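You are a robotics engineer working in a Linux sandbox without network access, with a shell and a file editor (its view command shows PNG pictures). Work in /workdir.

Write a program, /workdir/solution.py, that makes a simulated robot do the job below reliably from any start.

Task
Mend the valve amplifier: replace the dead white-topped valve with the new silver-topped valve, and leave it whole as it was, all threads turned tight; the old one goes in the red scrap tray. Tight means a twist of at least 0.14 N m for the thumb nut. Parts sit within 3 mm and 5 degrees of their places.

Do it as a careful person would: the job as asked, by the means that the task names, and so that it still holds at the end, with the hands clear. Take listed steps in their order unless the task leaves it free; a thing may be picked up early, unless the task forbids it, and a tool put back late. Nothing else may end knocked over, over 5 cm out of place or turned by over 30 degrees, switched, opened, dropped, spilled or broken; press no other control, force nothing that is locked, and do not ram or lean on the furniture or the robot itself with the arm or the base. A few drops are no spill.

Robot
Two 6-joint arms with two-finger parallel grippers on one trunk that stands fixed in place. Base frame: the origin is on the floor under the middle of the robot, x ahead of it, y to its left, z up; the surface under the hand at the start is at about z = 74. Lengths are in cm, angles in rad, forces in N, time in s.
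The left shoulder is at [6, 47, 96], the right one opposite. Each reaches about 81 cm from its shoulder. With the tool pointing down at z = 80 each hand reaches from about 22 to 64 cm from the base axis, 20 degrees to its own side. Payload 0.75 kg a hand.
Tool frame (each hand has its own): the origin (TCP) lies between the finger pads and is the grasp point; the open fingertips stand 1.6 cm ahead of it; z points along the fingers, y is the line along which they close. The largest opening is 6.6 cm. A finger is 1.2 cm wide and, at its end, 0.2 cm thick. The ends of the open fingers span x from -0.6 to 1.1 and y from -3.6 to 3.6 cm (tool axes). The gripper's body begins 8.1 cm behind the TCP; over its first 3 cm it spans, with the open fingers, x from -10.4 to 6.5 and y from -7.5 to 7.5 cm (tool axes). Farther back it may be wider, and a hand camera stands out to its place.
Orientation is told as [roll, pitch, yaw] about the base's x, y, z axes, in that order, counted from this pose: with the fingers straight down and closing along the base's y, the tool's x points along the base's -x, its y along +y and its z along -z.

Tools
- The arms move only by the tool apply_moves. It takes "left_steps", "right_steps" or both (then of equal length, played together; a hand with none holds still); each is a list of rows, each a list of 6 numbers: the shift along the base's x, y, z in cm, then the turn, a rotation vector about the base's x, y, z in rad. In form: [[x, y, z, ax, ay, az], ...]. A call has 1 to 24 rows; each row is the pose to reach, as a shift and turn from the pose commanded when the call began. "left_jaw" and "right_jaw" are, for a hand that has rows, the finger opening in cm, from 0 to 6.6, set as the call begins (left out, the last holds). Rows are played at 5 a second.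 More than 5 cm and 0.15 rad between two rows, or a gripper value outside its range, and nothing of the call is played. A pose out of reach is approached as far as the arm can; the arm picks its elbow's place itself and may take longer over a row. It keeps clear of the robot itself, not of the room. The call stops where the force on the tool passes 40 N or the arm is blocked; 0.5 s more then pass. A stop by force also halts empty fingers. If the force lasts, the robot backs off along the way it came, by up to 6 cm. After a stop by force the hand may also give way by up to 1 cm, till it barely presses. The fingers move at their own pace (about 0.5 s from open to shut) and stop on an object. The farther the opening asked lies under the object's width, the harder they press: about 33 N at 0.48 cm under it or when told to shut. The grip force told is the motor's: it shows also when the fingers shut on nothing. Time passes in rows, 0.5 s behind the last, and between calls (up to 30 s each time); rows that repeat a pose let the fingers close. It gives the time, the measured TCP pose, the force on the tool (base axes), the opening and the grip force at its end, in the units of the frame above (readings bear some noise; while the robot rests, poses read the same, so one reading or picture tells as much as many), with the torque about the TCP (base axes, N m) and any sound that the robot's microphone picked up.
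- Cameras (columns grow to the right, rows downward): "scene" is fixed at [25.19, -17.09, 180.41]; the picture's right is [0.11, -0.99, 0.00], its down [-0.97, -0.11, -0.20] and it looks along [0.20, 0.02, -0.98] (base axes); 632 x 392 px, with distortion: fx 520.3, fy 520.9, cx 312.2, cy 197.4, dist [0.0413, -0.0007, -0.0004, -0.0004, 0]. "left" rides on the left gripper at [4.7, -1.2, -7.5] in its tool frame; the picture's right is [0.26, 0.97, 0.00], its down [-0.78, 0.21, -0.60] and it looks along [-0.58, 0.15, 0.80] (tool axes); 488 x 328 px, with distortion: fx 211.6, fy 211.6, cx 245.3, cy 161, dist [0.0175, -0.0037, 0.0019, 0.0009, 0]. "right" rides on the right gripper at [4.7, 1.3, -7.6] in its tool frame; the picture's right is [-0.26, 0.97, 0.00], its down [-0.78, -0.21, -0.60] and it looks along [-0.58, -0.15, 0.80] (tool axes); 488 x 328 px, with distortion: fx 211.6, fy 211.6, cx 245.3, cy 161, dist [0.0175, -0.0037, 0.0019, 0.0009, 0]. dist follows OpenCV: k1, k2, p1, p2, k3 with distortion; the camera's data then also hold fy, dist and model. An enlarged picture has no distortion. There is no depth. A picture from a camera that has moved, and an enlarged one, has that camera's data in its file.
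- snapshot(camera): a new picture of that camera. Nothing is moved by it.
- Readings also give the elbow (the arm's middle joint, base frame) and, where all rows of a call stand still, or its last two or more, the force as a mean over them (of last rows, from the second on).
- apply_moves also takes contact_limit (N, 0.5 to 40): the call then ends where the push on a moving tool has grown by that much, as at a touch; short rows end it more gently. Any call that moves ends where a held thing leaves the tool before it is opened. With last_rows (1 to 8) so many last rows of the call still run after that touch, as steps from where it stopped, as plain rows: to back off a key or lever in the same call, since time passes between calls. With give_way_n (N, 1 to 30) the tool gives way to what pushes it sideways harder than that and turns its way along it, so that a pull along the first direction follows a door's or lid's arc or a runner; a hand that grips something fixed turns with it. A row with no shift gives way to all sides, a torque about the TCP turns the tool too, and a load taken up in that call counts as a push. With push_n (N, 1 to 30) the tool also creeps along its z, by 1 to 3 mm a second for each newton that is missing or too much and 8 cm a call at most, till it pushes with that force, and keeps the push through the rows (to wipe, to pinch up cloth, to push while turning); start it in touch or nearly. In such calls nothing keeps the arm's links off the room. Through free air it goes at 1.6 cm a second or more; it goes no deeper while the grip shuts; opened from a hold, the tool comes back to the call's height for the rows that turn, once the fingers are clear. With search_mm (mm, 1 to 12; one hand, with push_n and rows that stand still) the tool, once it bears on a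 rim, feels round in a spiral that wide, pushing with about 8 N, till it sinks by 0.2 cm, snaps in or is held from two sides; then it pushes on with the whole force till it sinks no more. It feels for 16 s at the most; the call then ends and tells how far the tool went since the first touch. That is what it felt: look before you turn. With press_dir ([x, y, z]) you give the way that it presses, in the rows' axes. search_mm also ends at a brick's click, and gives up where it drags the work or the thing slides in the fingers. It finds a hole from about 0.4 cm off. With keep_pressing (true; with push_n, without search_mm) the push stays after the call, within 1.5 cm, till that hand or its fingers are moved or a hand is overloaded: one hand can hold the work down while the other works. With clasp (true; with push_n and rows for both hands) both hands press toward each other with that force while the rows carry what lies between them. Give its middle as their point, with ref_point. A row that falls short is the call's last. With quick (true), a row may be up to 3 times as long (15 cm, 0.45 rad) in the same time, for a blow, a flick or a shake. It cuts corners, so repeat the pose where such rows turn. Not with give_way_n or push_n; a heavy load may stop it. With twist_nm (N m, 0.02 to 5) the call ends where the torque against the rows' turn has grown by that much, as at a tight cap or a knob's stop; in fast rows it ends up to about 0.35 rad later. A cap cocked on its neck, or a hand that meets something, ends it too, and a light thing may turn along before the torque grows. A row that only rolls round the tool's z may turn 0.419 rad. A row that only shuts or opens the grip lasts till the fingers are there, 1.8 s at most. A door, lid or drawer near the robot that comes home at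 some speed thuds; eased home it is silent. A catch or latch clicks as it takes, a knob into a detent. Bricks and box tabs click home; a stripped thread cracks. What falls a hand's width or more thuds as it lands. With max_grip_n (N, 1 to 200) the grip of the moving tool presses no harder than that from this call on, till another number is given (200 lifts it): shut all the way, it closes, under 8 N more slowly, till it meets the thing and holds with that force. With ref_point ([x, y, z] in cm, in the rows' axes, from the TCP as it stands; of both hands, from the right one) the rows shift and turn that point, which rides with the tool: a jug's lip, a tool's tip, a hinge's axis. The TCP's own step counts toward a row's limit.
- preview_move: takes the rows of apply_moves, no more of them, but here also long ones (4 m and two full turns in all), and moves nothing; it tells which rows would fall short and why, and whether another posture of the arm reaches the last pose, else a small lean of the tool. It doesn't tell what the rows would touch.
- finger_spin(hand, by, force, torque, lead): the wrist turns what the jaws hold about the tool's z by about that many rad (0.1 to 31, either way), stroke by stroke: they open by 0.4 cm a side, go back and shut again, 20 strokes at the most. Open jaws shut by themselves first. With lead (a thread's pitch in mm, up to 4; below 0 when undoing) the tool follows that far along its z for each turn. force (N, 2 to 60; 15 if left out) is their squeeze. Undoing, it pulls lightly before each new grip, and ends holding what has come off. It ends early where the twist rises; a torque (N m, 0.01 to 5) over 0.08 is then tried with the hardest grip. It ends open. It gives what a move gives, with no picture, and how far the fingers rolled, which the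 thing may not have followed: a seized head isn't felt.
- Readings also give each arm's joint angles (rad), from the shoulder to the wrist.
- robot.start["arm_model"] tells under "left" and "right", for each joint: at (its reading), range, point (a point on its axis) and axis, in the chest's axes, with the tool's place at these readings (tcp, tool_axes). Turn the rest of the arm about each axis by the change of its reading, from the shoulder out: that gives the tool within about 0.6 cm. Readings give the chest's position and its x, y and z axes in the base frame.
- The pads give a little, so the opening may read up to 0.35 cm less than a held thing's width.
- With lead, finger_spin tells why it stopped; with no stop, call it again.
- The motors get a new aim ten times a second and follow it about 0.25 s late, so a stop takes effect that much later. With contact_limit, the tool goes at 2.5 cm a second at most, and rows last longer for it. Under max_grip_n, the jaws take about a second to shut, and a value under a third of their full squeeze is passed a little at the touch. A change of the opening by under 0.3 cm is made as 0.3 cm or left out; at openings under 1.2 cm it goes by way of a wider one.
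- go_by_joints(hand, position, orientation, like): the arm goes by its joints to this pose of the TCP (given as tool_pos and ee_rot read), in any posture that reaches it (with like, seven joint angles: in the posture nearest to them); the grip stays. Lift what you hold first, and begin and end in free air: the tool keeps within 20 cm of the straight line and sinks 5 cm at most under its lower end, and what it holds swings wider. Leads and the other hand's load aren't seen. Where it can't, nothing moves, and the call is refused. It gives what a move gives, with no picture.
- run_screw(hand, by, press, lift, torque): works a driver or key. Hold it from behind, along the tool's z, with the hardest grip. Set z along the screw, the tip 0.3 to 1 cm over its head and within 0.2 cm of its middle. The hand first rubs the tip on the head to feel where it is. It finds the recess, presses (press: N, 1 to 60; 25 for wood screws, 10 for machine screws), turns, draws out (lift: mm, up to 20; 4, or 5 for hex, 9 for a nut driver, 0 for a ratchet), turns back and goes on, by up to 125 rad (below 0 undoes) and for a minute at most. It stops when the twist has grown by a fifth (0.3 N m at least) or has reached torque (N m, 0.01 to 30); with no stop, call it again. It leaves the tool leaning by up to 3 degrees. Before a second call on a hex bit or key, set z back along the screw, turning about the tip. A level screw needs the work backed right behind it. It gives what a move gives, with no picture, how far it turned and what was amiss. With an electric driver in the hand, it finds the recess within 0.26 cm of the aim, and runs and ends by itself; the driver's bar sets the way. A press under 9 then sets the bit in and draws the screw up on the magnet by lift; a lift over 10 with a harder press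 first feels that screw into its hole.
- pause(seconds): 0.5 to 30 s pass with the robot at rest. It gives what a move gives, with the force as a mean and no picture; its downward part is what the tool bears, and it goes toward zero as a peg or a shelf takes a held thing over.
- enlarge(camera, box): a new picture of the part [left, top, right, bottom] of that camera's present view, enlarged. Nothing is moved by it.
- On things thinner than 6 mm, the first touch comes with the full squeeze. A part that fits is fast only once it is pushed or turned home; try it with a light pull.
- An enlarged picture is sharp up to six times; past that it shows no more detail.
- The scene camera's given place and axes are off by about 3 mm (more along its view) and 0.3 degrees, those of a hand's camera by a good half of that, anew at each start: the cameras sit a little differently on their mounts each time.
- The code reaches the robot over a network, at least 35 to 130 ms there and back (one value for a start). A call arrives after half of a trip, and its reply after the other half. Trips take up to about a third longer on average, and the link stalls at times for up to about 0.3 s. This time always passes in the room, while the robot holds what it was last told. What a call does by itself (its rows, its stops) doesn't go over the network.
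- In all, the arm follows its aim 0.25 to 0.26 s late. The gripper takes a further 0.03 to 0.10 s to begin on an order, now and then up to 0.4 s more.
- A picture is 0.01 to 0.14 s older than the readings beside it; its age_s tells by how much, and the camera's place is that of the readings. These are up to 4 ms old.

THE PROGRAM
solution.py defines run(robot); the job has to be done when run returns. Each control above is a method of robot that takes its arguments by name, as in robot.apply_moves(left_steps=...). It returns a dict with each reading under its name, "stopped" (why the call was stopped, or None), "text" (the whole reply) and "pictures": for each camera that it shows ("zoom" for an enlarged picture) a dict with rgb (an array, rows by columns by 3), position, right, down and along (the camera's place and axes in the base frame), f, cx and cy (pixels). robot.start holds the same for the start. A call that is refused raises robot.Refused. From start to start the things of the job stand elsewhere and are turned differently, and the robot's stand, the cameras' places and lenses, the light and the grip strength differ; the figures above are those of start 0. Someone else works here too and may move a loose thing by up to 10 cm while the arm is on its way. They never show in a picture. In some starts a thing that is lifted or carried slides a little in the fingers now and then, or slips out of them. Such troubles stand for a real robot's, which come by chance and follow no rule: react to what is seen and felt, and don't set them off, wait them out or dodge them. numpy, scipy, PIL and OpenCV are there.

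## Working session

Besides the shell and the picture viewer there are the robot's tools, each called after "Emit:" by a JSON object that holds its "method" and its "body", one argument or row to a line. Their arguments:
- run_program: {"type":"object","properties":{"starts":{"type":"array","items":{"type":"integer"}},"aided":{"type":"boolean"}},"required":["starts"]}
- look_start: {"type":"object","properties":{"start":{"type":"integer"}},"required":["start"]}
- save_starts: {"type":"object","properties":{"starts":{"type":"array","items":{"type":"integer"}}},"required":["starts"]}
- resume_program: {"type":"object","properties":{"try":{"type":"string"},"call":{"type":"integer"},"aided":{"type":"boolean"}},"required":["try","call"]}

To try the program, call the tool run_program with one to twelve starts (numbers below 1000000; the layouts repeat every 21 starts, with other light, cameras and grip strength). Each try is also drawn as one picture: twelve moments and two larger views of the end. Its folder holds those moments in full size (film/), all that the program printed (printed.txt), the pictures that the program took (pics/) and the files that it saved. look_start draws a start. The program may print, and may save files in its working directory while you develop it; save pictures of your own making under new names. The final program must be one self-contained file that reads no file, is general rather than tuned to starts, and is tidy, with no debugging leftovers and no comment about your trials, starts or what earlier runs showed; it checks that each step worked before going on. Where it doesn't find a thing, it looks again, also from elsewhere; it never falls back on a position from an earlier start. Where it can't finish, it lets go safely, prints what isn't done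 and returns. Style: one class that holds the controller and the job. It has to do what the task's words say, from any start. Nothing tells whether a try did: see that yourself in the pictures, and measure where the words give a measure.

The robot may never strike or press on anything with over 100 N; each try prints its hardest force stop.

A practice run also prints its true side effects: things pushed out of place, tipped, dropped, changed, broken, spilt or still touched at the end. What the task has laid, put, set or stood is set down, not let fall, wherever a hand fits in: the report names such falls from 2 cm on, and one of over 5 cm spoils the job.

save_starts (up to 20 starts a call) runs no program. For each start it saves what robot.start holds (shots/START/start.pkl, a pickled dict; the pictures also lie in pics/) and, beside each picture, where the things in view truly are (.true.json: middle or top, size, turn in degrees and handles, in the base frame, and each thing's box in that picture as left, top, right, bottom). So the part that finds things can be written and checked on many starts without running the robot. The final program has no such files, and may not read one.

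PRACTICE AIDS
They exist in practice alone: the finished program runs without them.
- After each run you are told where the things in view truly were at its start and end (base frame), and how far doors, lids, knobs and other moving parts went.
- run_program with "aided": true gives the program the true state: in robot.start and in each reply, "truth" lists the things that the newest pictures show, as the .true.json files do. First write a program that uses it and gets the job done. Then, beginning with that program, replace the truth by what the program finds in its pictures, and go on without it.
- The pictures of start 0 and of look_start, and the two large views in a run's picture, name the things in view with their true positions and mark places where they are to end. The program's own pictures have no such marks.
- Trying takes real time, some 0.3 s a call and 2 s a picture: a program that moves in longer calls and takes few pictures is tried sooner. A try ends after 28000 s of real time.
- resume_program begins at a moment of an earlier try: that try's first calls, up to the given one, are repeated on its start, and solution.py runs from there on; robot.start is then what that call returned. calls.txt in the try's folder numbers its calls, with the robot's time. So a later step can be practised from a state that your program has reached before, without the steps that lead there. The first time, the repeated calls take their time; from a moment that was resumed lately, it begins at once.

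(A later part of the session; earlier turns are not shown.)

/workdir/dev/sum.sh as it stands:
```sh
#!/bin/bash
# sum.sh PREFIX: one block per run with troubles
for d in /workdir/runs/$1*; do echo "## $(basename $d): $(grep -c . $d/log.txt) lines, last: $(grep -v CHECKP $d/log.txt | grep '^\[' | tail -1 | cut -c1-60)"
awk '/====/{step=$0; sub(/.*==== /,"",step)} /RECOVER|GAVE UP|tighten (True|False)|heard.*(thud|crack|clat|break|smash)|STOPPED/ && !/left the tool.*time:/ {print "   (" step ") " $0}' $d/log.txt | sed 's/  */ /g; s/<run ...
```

Emit:
{"method": "run_program", "body": {
  "starts": [43,44,45,46]
}}

```text
start 43: the program ran to its end; ended at 807 s after 531 calls; force stops 0; side effects: none; picture: runs/031_start43/film.png
truly, at the start (base frame, cm): valve cage middle [45.7, -10.0, 82.6], turned -90.0 degrees; silver-topped valve middle [33.6, -22.6, 75.5], turned -119.0 degrees; thumb nut middle [45.7, -2.2, 88.2], turned -90.0 degrees; thumb nut middle [45.7, -17.8, 88.2], turned -90.0 degrees; dead white-topped valve middle [45.7, -12.4, 81.1], turned -90.0 degrees; amp scrap top [46.0, 13.2, 74.4], turned -90.0 degrees; red scrap tray middle [46.0, 13.2, 75.4], turned -90.0 degrees; amplifier chassis middle [47.9, -10.0, 81.3], turned -90.0 degrees
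truly, at the end (base frame, cm): valve cage middle [45.7, -10.0, 82.6], turned -90.0 degrees; silver-topped valve middle [45.7, -12.4, 81.1], turned -2.0 degrees; thumb nut middle [33.8, 6.1, 74.7], turned 15.0 degrees; thumb nut middle [45.7, -17.8, 88.2], turned -7.0 degrees; dead white-topped valve middle [45.8, 13.5, 75.9], turned -1.0 degrees; amp scrap top [46.0, 13.2, 74.4], turned -90.0 degrees; pickup cover middle [51.5, 46.5, 74.9], turned -90.0 degrees; red scrap tray middle [46.0, 13.2, 75.4], turned -90.0 degrees
Trouble: the right hand does not get to its place.
Trouble: there is no good grip for the left nut.
Trouble: there is no good grip for the left nut.
Trouble: there is no good grip for the left nut.
Trouble: there is no good grip for the left nut.
Trouble: there is no good grip for the left nut.

start 44: the program ran to its end; ended at 886 s after 560 calls; force stops 0; side effects: none; picture: runs/031_start44/film.png
truly, at the start (base frame, cm): valve cage middle [45.7, -5.0, 82.6], turned -90.0 degrees; silver-topped valve middle [45.7, -2.6, 81.1], turned -90.0 degrees; silver-topped valve middle [35.0, -31.4, 75.5], turned 102.0 degrees; thumb nut middle [45.7, 2.8, 88.2], turned -90.0 degrees; thumb nut middle [45.7, -12.8, 88.2], turned -90.0 degrees; dead white-topped valve middle [45.7, -7.4, 81.1], turned -90.0 degrees; amp scrap top [46.0, 18.2, 74.4], turned -90.0 degrees; red scrap tray middle [46.0, 18.2, 75.4], turned -90.0 degrees; amplifier chassis middle [48.0, -5.0, 81.3], turned -90.0 degrees
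truly, at the end (base frame, cm): valve cage middle [45.7, -4.9, 82.6], turned -90.0 degrees; silver-topped valve middle [45.7, -2.6, 81.1], turned -90.0 degrees; thumb nut middle [45.7, 2.8, 88.2], turned -29.0 degrees; thumb nut middle [45.7, -12.8, 88.2], turned -50.0 degrees; dead white-topped valve middle [46.1, 18.7, 75.9], turned -177.0 degrees; amp scrap top [46.4, 18.2, 74.4], turned -91.0 degrees; pickup cover middle [51.5, 51.5, 74.9], turned -90.0 degrees; red scrap tray middle [46.4, 18.2, 75.4], turned -91.0 degrees; cream coil middle [47.5, 64.0, 74.6], turned -86.0 degrees

start 45: the program ran to its end; ended at 418 s after 236 calls; force stops 0; side effects: none; picture: runs/031_start45/film.png
truly, at the start (base frame, cm): valve cage middle [45.7, -5.0, 82.6], turned -90.0 degrees; silver-topped valve middle [37.1, -30.9, 75.5], turned -127.0 degrees; thumb nut middle [45.7, 2.8, 88.2], turned -90.0 degrees; thumb nut middle [45.7, -12.8, 88.2], turned -90.0 degrees; dead white-topped valve middle [45.7, -7.4, 81.1], turned -90.0 degrees; amp scrap top [46.0, 18.2, 74.4], turned -90.0 degrees; amplifier chassis middle [47.9, -5.0, 81.3], turned -90.0 degrees; red scrap tray middle [46.0, 18.2, 75.4], turned -90.0 degrees
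truly, at the end (base frame, cm): valve retainer middle [45.7, -5.0, 85.1], turned -90.0 degrees; valve cage middle [45.6, -4.9, 82.6], turned -90.0 degrees; silver-topped valve middle [45.7, -2.6, 81.1], turned -90.0 degrees; silver-topped valve middle [45.6, -27.1, 79.1], turned -58.0 degrees; thumb nut middle [32.8, 7.6, 75.1], turned 85.0 degrees; thumb nut middle [33.4, -26.1, 74.7], turned 162.0 degrees; dead white-topped valve middle [45.7, -7.4, 81.1], turned -90.0 degrees; amp scrap top [46.0, 18.2, 74.4], turned -90.0 degrees; pickup cover middle [51.5, 51.5, 74.9], turned -90.0 degrees; red scrap tray middle [46.0, 18.2, 75.4], turned -90.0 degrees; cream coil middle [47.5, 64.0, 74.6], turned -86.0 degrees
Trouble: the left arm was stopped (stopped in row 9 (left hand): the held thing left the tool; the commanded pose is now the measured one).
Trouble: the left nut is not where it was.
Trouble: the left nut was not found.
Trouble: the left nut was not found.
Trouble: the left nut was not found.

start 46: the program ran to its end; ended at 928 s after 600 calls; force stops 1, the hardest at 49 N; side effects: none; picture: runs/031_start46/film.png
truly, at the start (base frame, cm): valve cage middle [45.7, -5.0, 82.6], turned -90.0 degrees; silver-topped valve middle [45.7, -2.6, 81.1], turned -90.0 degrees; silver-topped valve middle [54.2, -25.2, 75.5], turned 33.0 degrees; thumb nut middle [45.7, 2.8, 88.2], turned -90.0 degrees; thumb nut middle [45.7, -12.8, 88.2], turned -90.0 degrees; dead white-topped valve middle [45.7, -7.4, 81.1], turned -90.0 degrees; amp scrap top [46.0, 18.2, 74.4], turned -90.0 degrees; red scrap tray middle [46.0, 18.2, 75.4], turned -90.0 degrees; amplifier chassis middle [47.9, -5.0, 81.3], turned -90.0 degrees
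truly, at the end (base frame, cm): valve cage middle [45.7, -4.9, 82.6], turned -90.0 degrees; silver-topped valve middle [45.7, -2.6, 81.1], turned -90.0 degrees; thumb nut middle [45.7, 2.8, 88.2], turned 25.0 degrees; thumb nut middle [45.7, -12.8, 88.2], turned -46.0 degrees; amp scrap top [46.0, 18.2, 74.4], turned -90.0 degrees; pickup cover middle [51.5, 51.5, 74.9], turned -90.0 degrees; red scrap tray middle [46.0, 18.2, 75.4], turned -90.0 degrees; cream coil middle [47.5, 64.0, 74.6], turned -86.0 degrees
Trouble: the right arm was stopped (stopped in row 2 (right hand): the force on the tool passed its limit at 49 N (the readings are from after the stop); the commanded pose is now the measured one).
```

```bash
cd /workdir; dev/sum.sh 031
```

```text
## 031_start43: 340 lines, last: [807s c531] END
 (7 lift the retainer off) [376s c210] RECOVER the right hand does not get to its place
 (15 tighten the right nut) [796s c524] tighten True [ 0. 0.05 0.07 0. -0.02 0.05 0.05 0.04 0.08 0.07 0.03 0.06 0.14 0.17 0.22 0.18 0.26 0.21] 2.07 32.8
 (16 tighten the left nut) [799s c526] RECOVER there is no good grip for the left nut
 (16 tighten the left nut) [800s c527] RECOVER there is no good grip for the left nut
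 (16 tighten the left nut) [801s c528] RECOVER there is no good grip for the left nut
 (16 tighten the left nut) [803s c529] RECOVER there is no good grip for the left nut
 (16 tighten the left nut) [803s c529] RECOVER there is no good grip for the left nut
 (16 tighten the left nut) [803s c529] GAVE UP
## 031_start44: 342 lines, last: [886s c560] END
 (15 tighten the right nut) [743s c479] tighten True [ 0.04 -0.01 0.02 -0.02 -0.03 0.01 -0.01 0.01 0.01 -0.01 -0.01 -0.01 0.09 0.16 0.23 0.21 0.25 0.24 0.23] 2.07 32.9
 (16 tighten the left nut) [870s c552] tighten False [0.07 0.05 0.02 0.09 0.06 0.07 0.06 0.02 0.04 0.03 0.07 0.04 0.05 0.04 0.04 0.04 0.01 0.04 0.02 0.06 0.03 0.09 0.12 0
 (16 tighten the left nut) [878s c556] tighten True [0.25 0.22] 2.07 33.2
## 031_start45: 158 lines, last: [418s c236] END
 (3 undo the left nut) heard: thud call 148
 (3 undo the left nut) [307s c151] RECOVER the left ( 9 (left hand): the held thing left the tool
 (3 undo the left nut) [325s c164] RECOVER the left nut is not where it was
 (3 undo the left nut) [361s c190] RECOVER the left nut was not found
 (3 undo the left nut) [388s c212] RECOVER the left nut was not found
 (3 undo the left nut) [415s c234] RECOVER the left nut was not found
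 (3 undo the left nut) [415s c234] GAVE UP
## 031_start46: 374 lines, last: [928s c600] END
 (11 put the retainer back) STOPPED:  2 (right hand): the force on the tool passed its limit at 49 N (the readings are from after the stop)
 (11 put the retainer back) [529s c322] RECOVER the right ( 2 (right hand): the force on the tool passed its limit at 49 N (the readings are from after the stop)
 (15 tighten the right nut) [802s c526] tighten True [ 0.03 0.05 0.05 0.06 -0.03 -0.01 0.07 0.06 0.02 0.01 0.05 -0.01 0.01 0.1 0.22 0.26 0.31] 2.07 32.1
 (16 tighten the left nut) [921s c596] tighten True [ 0.04 0.04 0.02 0.01 -0.01 0.04 0.01 0.03 0.03 0.04 0.13 0.14 0.17 0.2 0.24 0.31] 2.07 31.9
```

```bash
cd /workdir && ls && wc -l src/*.py dev/*.py && cat src/a_geometry.py src/b_shapes.py src/c_models.py
```

```text
__pycache__
dev
pics
runs
shots
solution.py
src
start0
    94 src/a_geometry.py
   127 src/b_shapes.py
   179 src/c_models.py
   211 src/d_vision.py
   261 src/e_control.py
   172 src/f_sensing.py
   173 src/g_handling.py
   268 src/h_job.py
    33 dev/bundle.py
     8 dev/calls.py
   126 dev/ctl.py
  1616 dev/devjob.py
     6 dev/ed.py
   131 dev/harness.py
  1485 dev/job.py
    44 dev/kin.py
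    23 dev/log.py
    15 dev/mock.py
    49 dev/model.py
    17 dev/plot.py
    50 dev/tools.py
   198 dev/vis.py
  5286 total
"""Mend the valve amplifier.

The amplifier is taken apart from the top (thumb nuts, cage, caps, retainer), the dead valve is laid in
the scrap tray, the new valve is stood up in the wooden block and plugged in, and all is put back.

The arms are soft and read their pose some degrees wrong, so edge models of the parts are fitted to the
hand cameras' pictures: the amplifier tells where a hand truly is, and a held part how it sits in the
fingers. Lengths are in cm, angles in rad, forces in N; poses are 4 x 4 matrices.
"""
from contextlib import suppress
from itertools import product
from types import SimpleNamespace as Record

import cv2
import numpy as np
from scipy.spatial import ConvexHull
from scipy.spatial.transform import Rotation

# ---------------------------------------------------------------------------------------------- geometry

EX, EY, EZ = np.eye(3)
DOWN = np.diag([-1., 1., -1.])
norm = np.linalg.norm


def unit(v):
    return v / np.maximum(norm(v, axis=-1, keepdims=True), 1e-9)


def rot(v):
    return cv2.Rodrigues(np.array(v, float))[0]


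def rvec(R):
    return Rotation.from_matrix(R).as_rotvec()


def wrapped(angle, period=2 * np.pi):
    return (angle + period / 2) % period - period / 2


def pose(p=(0, 0, 0), R=np.eye(3)):
    T = np.eye(4)
    T[:3, :3], T[:3, 3] = R, p
    return T


def turned(yaw):
    return pose(R=rot(yaw * EZ))


def inv(T):
    return pose(-T[:3, :3].T @ T[:3, 3], T[:3, :3].T)


def moved(T, points):
    return np.asarray(points, float) @ T[:3, :3].T + T[:3, 3]


def gap(goal, T):
    """Shift and rotation vector, in the outer axes, that take T to goal."""
    return np.r_[goal[:3, 3] - T[:3, 3], rvec(goal[:3, :3] @ T[:3, :3].T)]


def shifted(T, step):
    return pose(T[:3, 3] + step[:3], T[:3, :3] if len(step) == 3 else rot(step[3:]) @ T[:3, :3])


def nudged(T, step, about):
    """T after a shift and a turn about a point, all in T's own axes."""
    R = rot(step[3:])
    return T @ pose(about + step[:3] - R @ about, R)


def offset(T, origin, about):
    """The step by which nudged takes origin to T."""
    D = inv(origin) @ T
    return np.r_[moved(D, about) - about, rvec(D[:3, :3])]


def tilt(T):
    return np.arccos(np.clip(T[2, 2], -1, 1))


def headings(count):
    return np.arange(count) * 2 * np.pi / count


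def square(radius, step):
    """Level offsets that fill a square."""
    ticks = np.arange(-round(radius / step), round(radius / step) + 1) * step
    return np.array(list(product(ticks, ticks, [0])))


# ------------------------------------------------------------------------------------------------ shapes
# A piece is a pair of edge samples and the planes of a convex solid (or None). An edge sample is a row:
# point, tangent, the normals of the two faces that meet there, rounding radius, whether it shows as a
# crease, spacing, and the number of its solid. A sample without normals is the side of a round rod.

NO_EDGES = np.zeros((0, 16))


def samples(points, tangent, first, second, rounding, crease, spacing):
    E = np.full((len(points), 16), -1.)
    E[:, :3], E[:, 3:6], E[:, 6:9], E[:, 9:12] = points, tangent, first, second
    E[:, 12:15] = rounding, crease, spacing
    return E


def line(a, b, first, second, rounding=0, crease=True, step=.25):
    a, b = np.array(a, float), np.array(b, float)
    count = max(2, round(norm(b - a) / step))
    points = a + np.outer((np.arange(count) + .5) / count, b - a)
    return samples(points, unit(b - a), first, second, rounding, crease, norm(b - a) / count)


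def circle(count, axis=EZ, span=(0, 2 * np.pi)):
    angle = span[0] + (np.arange(count) + .5) * (span[1] - span[0]) / count
    across = np.roll(np.abs(axis), 1)
    return np.outer(np.cos(angle), across) + np.outer(np.sin(angle), np.roll(across, 1))


def ring(centre, radius, count, face=EZ, rounding=0, crease=True, flat=False, span=(0, 2 * np.pi)):
    out = circle(count, face, span)
    return samples(np.array(centre) + out * (radius - rounding) - face * rounding, np.cross(face, out), face,
                   face if flat else out, rounding, crease, radius * (span[1] - span[0]) / count)


def marks(*edges):
    return [(np.vstack(edges), None)]


def hull(points):
    return [(NO_EDGES, np.unique(ConvexHull(points).equations.round(6), axis=0))]


def solid(low, high):
    return [(NO_EDGES, np.c_[np.vstack([np.eye(3), -np.eye(3)]), np.r_[np.negative(high), low]])]


def box(low, high, rounding=0, corner=0, crease=False, bottom=False, upright=True, step=.25):
    (x0, y0, z0), (x1, y1, z1), r, c = low, high, rounding, max(corner, rounding)
    E = []
    for z, face in [(z1 - r, EZ)] + [(z0 + r, -EZ)] * bottom:
        E += [line([x, y0 + c, z], [x, y1 - c, z], face, side, r, crease, step)
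              for x, side in ((x0 + r, -EX), (x1 - r, EX))]
        E += [line([x0 + c, y, z], [x1 - c, y, z], face, side, r, crease, step)
              for y, side in ((y0 + r, -EY), (y1 - r, EY))]
    if upright:
        E += [line([x, y, z0 + r + .1], [x, y, z1 - r - .1], first, second, c, False, step)
              for x, first in ((x0 + c, -EX), (x1 - c, EX)) for y, second in ((y0 + c, -EY), (y1 - c, EY))]
    return [(np.vstack(E), solid(low, high)[0][1])]


def rod(foot, radius, length, axis=EZ, rounding=0, crease=True, top=0, bottom=0, step=.25):
    """A round rod; top and bottom are the numbers of samples round its ends."""
    foot, E = np.array(foot, float), [NO_EDGES]
    if top:
        E.append(ring(foot + axis * length, radius, top, axis, rounding, crease))
    if bottom:
        E.append(ring(foot, radius, bottom, -axis, 0, False))
    if step:
        E += [line(foot + axis * .05, foot + axis * (length - rounding - .05), 0, 0, side * radius, False, step)
              for side in (1, -1)]
    normals = np.vstack([circle(12, axis), axis, -axis])
    return [(np.vstack(E), np.c_[normals, -normals @ foot - np.r_[np.full(12, radius), length, 0]])]


def ball(centre, radius, count):
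    height, angle = np.linspace(-.95, .95, count)[:, None], np.arange(count) * 2.39996
    tangents = np.c_[np.sqrt(1 - height ** 2) * np.c_[np.cos(angle), np.sin(angle)], height]
    return marks(samples(np.tile(centre, (count, 1)), tangents, 0, 0, radius, False, 8 * radius / count))


def placed(pieces, T):
    out = []
    for E, planes in pieces:
        E = E.copy()
        E[:, :12] = (E[:, :12].reshape(-1, 3) @ T[:3, :3].T).reshape(-1, 12)
        E[:, :3] += T[:3, 3]
        out.append((E, None if planes is None else planes @ inv(T)))
    return out


def shape(pieces):
    edges, solids = [NO_EDGES], []
    for E, planes in pieces:
        edges.append(E.copy())
        edges[-1][:, 15] = -1 if planes is None else len(solids)
        solids += [] if planes is None else [planes]
    return Record(pieces=pieces, edges=np.vstack(edges), planes=np.vstack(solids + [np.zeros((0, 4))]),
                  starts=np.cumsum([0] + [len(planes) for planes in solids[:-1]]))


def distance(body, points):
    """How far each point at least is from the solids of a shape; below 0 inside."""
    return np.maximum.reduceat(points @ body.planes[:, :3].T + body.planes[:, 3], body.starts, axis=1).min(1)


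def hidden(body, points, eye, grow, owner=None):
    """Which points the solids of a shape hide from an eye."""
    if not len(body.planes):
        return np.zeros(len(points), bool)
    height = points @ body.planes[:, :3].T + body.planes[:, 3] - grow
    slope = (eye - points) @ body.planes[:, :3].T
    cut = -height / np.where(np.abs(slope) < 1e-9, 1e-9, slope)
    enter = np.maximum.reduceat(np.where(slope <= -1e-9, cut, 0), body.starts, axis=1)
    leave = np.minimum.reduceat(np.where(slope > -1e-9, cut, 1), body.starts, axis=1)
    hit = np.maximum(enter, 0) < np.minimum(leave, 1)
    if owner is not None:
        hit &= owner[:, None] != np.arange(hit.shape[1])
    return hit.any(1)


def skin(low, high, step=2):
    """Points on the faces of a box."""
    ticks = [np.linspace(a, b, int(np.ceil((b - a) / step)) + 1) for a, b in zip(low, high)]
    points = np.array(list(product(*ticks)))
    return points[(np.isclose(points, low) | np.isclose(points, high)).any(1)]


# ------------------------------------------------------------------------------------------------ models
# The bench frame lies on the table under the middle of the cage, with y along the cage and the knobs
# toward -x. A part's own frame lies in the middle of the face that it is seated on.

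NUT_Y, CAP_Y, VALVE_Y = 7.8, 5.6, 2.4
DECK_Z, SOCKET_Z, RETAINER_Z, CAP_Z, NUT_Z, BLOCK_Z = 3.8, 4.2, 11.02, 11.32, 13.5, 2.26
PINS = circle(8, span=(-np.pi / 8, 15 * np.pi / 8)) * .87


def chassis():
    pieces = (box([-4.02, -13, 0], [9.52, 13, DECK_Z], .32)
              + marks(line([-4.03, -12.5, 3.685], [-4.03, 12.5, 3.685], -EX, -EX))
              + box([5.24, 3.4, DECK_Z], [7.76, 11, 9.49]) + solid([4.2, 4.3, DECK_Z], [9.1, 10.2, 9])
              + box([5.24, -11.19, DECK_Z], [7.76, -5.22, 8.3]) + solid([4.2, -10.8, DECK_Z], [9.1, -5.9, 7.8])
              + rod([6.81, -.79, DECK_Z], 1.26, 4.76, rounding=.05, top=24))
    for y in (1.8, 6.2):
        pieces += rod([-4.02, y, 2.54], .84, 1.13, -EX, .08, False, top=20)
    for side in (1, -1):
        pieces += marks(line([-4.03, side * 12.82, .7], [-4.03, side * 12.82, 3.1], -EX, -EX))
        for y, radius, shoulder, pin, tip in ((CAP_Y, .45, RETAINER_Z, .23, 12.5), (NUT_Y, .4, 13.3, .25, 14.65)):
            pieces += rod([0, side * y, DECK_Z], radius, shoulder - DECK_Z, top=14, step=.5)
            pieces += rod([0, side * y, shoulder], pin, tip - shoulder - .15, step=.2)
            pieces += marks(ring([0, side * y, tip], .14, 10, flat=True))
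        socket = np.array([0, side * VALVE_Y, SOCKET_Z])
        pieces += rod(socket - .4 * EZ, 1.67, .4, rounding=.05, top=32, step=0)
        pieces += marks(ring(socket, .4, 16, flat=True), *[ring(socket + pin, .15, 6, flat=True) for pin in PINS])
    return pieces


def retainer():
    (edges, planes), = box([-1.8, -6.6, 0], [1.8, 6.6, .3], corner=1, bottom=True, upright=False, step=.2)
    corners = [ring([x, y, z], 1, 6, face, crease=False, span=(k * np.pi / 2, (k + 1) * np.pi / 2))
               for k, (x, y) in enumerate([(.8, 5.6), (-.8, 5.6), (-.8, -5.6), (.8, -5.6)])
               for z, face in ((.3, EZ), (0, -EZ))]
    holes = [ring([0, side * y, .3], radius, count, flat=True)
             for y, radius, count in ((VALVE_Y, 1.03, 24), (CAP_Y, .3, 12)) for side in (1, -1)]
    return [(np.vstack([edges] + corners + holes), planes)]


def valve():
    return (rod([0, 0, 0], 1.48, 2, rounding=.03, top=32, bottom=32, step=.2) + rod([0, 0, 2], 1.41, 3.7, step=.3)
            + ball([0, 0, 5.77], 1.41, 48) + rod([0, 0, 5.7], .8, 1.1, step=0)
            + rod([0, 0, 0], .39, 1.4, -EZ, .15, False, top=12))


def tray():
    (edges, _), = box([-4.5, -6.5, 0], [4.5, 6.5, 2.8], corner=.8, crease=True, upright=False)
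    walls = solid([4.2, -6.4, 0], [4.4, 6.4, 2.7]) + solid([-4.4, 6.2, 0], [4.4, 6.4, 2.7])
    return marks(edges) + walls + placed(walls, turned(np.pi))


def kind(name, pieces, **traits):
    """A sort of thing. Its traits:
    clear: the share of its outline that shows even in a poor picture;
    rest: its pose on the table, with its coloured middle over the origin; level, size: that middle's height
    and radius; colour: its chroma, or None if it is just dark; folds: its symmetry about z, 0 if round;
    width, opening, hold: how wide it is in the fingers, how far they open for it and how high they take it;
    entry: how high over its seat it first meets what guides it; mouth: its point that meets the guide.
    """
    body = shape(pieces)
    points = np.c_[body.edges[::3, :3], np.abs(body.edges[::3, 12])]
    middle = (points[:, :3].min(0) + points[:, :3].max(0)) / 2
    return Record(**{'name': name, 'shape': body, 'points': points, 'middle': middle, 'rest': pose(), 'folds': 0,
                     'span': (norm(points[:, :3] - middle, axis=1) + points[:, 3]).max(), 'mouth': np.zeros(3),
                     'guided': traits.get('entry'), 'askew': .02, 'clear': .48, **traits})


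CHASSIS = chassis()
NUT = kind('thumb nut', rod([0, 0, .44], 1.07, 1.02, rounding=.05, top=32, bottom=32, step=.15)
           + marks(ring([0, 0, 1.46], .25, 16, flat=True)),
           colour=(.22, -1), level=1.3, size=1, width=2.1, opening=3.3, hold=1.65, entry=1.15, askew=.15,
           clear=.38)
CAP = kind('cap', rod([0, 0, 0], .75, 1.53, crease=False, top=24, bottom=24, step=.12)
           + marks(ring([0, 0, 1.68], .6, 20, flat=True)),
           colour=(-.5, .55), level=1.2, size=.75, width=1.3, opening=2.8, hold=1.5, entry=1.18, clear=.38)
CAGE = kind('cage', box([-2.8, -9, 0], [2.8, 9, 9.7], corner=.37, bottom=True)
            + marks(*[ring([0, y, 9.7], .31, 12, flat=True) for y in (NUT_Y, -NUT_Y)]),
            colour=None, level=8, size=3, folds=2, width=5.55, opening=6.6, hold=7.4, entry=1.35, guided=10.85,
            mouth=9.5 * EZ, clear=.55)
RETAINER = kind('retainer', retainer(),
                colour=(.8, -.15), level=.3, size=2, folds=2, width=3.5, opening=4.8, hold=1, entry=1.48)
VALVE = kind('valve', valve(), rest=pose([-1, 0, 1.49], rot(np.pi / 2 * EY)), colour=(.25, -.04), level=1.7, size=1.3,
             folds=1, width=2.8, opening=4.3, hold=4.5, entry=1.4, mouth=-1.4 * EZ, clear=.35)
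BLOCK = kind('wooden block', box([-2.38, -2.38, .63], [2.38, 2.38, BLOCK_Z], corner=.22, crease=True)
             + box([-2.39, -3.79, 0], [2.39, 3.79, .63], .05, bottom=True, upright=False)
             + marks(ring([0, 0, BLOCK_Z], 1.1, 32, flat=True)), colour=(.38, -.5), level=2, size=2.4, folds=2)
TRAY = kind('scrap tray', tray(), colour=(1.1, 0), level=2, size=4, folds=2)
AMPLIFIER = kind('amplifier', CHASSIS + placed(CAGE.shape.pieces, pose(DECK_Z * EZ)),
                 colour=None, level=12, size=3, folds=1)

# -------------------------------------------------------------------------------------------------- arms
# Poses of an arm are counted from its shoulder; side is 1 for the right arm and -1 for the left one.

SHOULDER, UPPER_ARM, FOREARM, WRIST = np.array([6., -47, 0]), np.array([5.955, 0, 30]), 30., 19.98
LOWEST = np.array([-2.9, -1.7, .6, -2.95, .3, -2.95])
HIGHEST = np.array([2.9, 1.15, 2.6, 2.95, 2.12, 2.95])
PAD = .6 * EZ
HAND_BOXES = (([-3, -7.5, -11.3], [3, 7.5, -8.1]), ([-3, -3, -23], [3, 3, -12]),
              ([-11.3, -2.4, -15.5], [-5.5, 2.4, -10]), ([4.3, -2.6, -9.6], [6.5, 2.6, -7.4]))
HAND_BODY = np.vstack([skin(*corners) for corners in HAND_BOXES])


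def forward(q, side):
    """The tool's pose, and a point and the direction of each joint's axis."""
    T, points, axes = pose(), [], []
    links = (0 * EZ, 0 * EZ, UPPER_ARM, FOREARM * EZ, 0 * EZ, 0 * EZ)
    for link, axis, angle in zip(links, (side * EZ, EY, EY, side * EZ, EY, side * EZ), q):
        T = T @ pose(link, rot(axis * angle))
        points.append(T[:3, 3])
        axes.append(T[:3, :3] @ axis)
    return T @ pose(WRIST * EZ), np.array(points), np.array(axes)


def jacobian(q, side, point):
    """How a point of the tool shifts and turns with each joint."""
    T, points, axes = forward(q, side)
    return np.c_[np.cross(axes, moved(T, point) - points), axes].T


def inverse(T, side, straightest):
    """Joint angles for a pose. Where the elbow would be too straight, the tool leans about its pads."""
    pad, R, hand, upper = moved(T, PAD), T[:3, :3], WRIST + PAD[2], norm(UPPER_ARM)
    kink = np.arctan2(UPPER_ARM[0], UPPER_ARM[2])
    reach = upper ** 2 + FOREARM ** 2 + 2 * upper * FOREARM * np.cos(straightest - kink)
    allowed = np.arccos(np.clip((pad @ pad + hand ** 2 - reach) / (2 * hand * norm(pad)), -1, 1))
    R = rot(unit(np.cross(R[:, 2], pad)) * max(0, np.arccos(R[:, 2] @ unit(pad)) - allowed)) @ R
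    wrist = pad - hand * R[:, 2]
    heading = np.arctan2(wrist[1], wrist[0])
    elbow = kink + np.arccos(np.clip((wrist @ wrist - upper ** 2 - FOREARM ** 2) / (2 * upper * FOREARM), -1, 1))
    arm = UPPER_ARM + FOREARM * rot(elbow * EY)[:, 2]
    pitch = np.arctan2(norm(wrist[:2]), wrist[2]) - np.arctan2(arm[0], arm[2])
    M = (rot(heading * EZ) @ rot((pitch + elbow) * EY)).T @ R
    return np.array([side * heading, pitch, elbow, side * np.arctan2(M[1, 2], M[0, 2]),
                     np.arccos(np.clip(M[2, 2], -1, 1)), side * np.arctan2(M[2, 1], -M[2, 0])])


def within_range(q, slack=0.):
    return bool(np.all((np.array(q) > LOWEST - slack) & (np.array(q) < HIGHEST + slack)))


def burden(q, side):
    """How hard the hand's weight turns each joint, about 1 at most."""
    return -jacobian(q, side, -8 * EZ)[2] / [1, 50, 30, 12, 12, np.inf]


def lag(q, side, way):
    """How far past q a joint has to be aimed, for weight and friction, if it arrives going a given way."""
    load = burden(q, side)
    friction = np.array([.0025, .004, .003, .0025, .004, .003]) + np.abs(load) * [0, .0125, .003, .001, .001, 0]
    return way * friction - load * [0, .02, .009, .002, .002, 0]


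def finger_edges(width):
    ends = (([-.05, -.007, 1.672], [.7, -.007, 1.66]), ([-.207, .007, 1.527], [-1.462, .355, -2]),
            ([.829, .329, 1.55], [1.316, 1.308, -.8]))
    return shape(marks(*[line(*(np.array(pair) + width / 2 * EY) * [1, side, 1], EX - EZ, EX - EZ, step=.1)
                         for pair in ends for side in (1, -1)]))


def finger_solids(width):
    tip = [*product((-.24, .93), (-.08, .35), [1.76]), *product((-2.8, 2.4), (.42, 3.4), [-5.5])]
    root = [(x, y, z) for x, z in ((2.1, -3.3), (2.95, -4.3), (3.2, -6.8), (-2.8, -6.8), (-2.8, -5.5))
            for y in (.17, 3.4)]
    return [hull((np.array(corners) + width / 2 * EY) * [1, side, 1])[0] for corners in (tip, root) for side in (1, -1)]


def hand_points(width):
    """Points on the hand, each with the room that it needs."""
    tip = np.array(list(product((-.16, .35, .85), (0, .27), [1.68], [0])))
    root = np.array(list(product((-2.7, 0, 2.9), (.4, 3.3), [-5.5], [.7])))
    finger = np.linspace(tip, root, 10).reshape(-1, 4) + [0, width / 2, 0, 0]
    return np.vstack([finger, finger * [1, -1, 1, 1], np.c_[HAND_BODY, np.full(len(HAND_BODY), 1.2)]])


def grip_pose(height, yaw, lean=0.):
    """The tool with its pads on the z axis, leaning about the line that they close along."""
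    return pose(height * EZ, rot(yaw * EZ) @ DOWN @ rot(lean * EY)) @ pose(-PAD)
```

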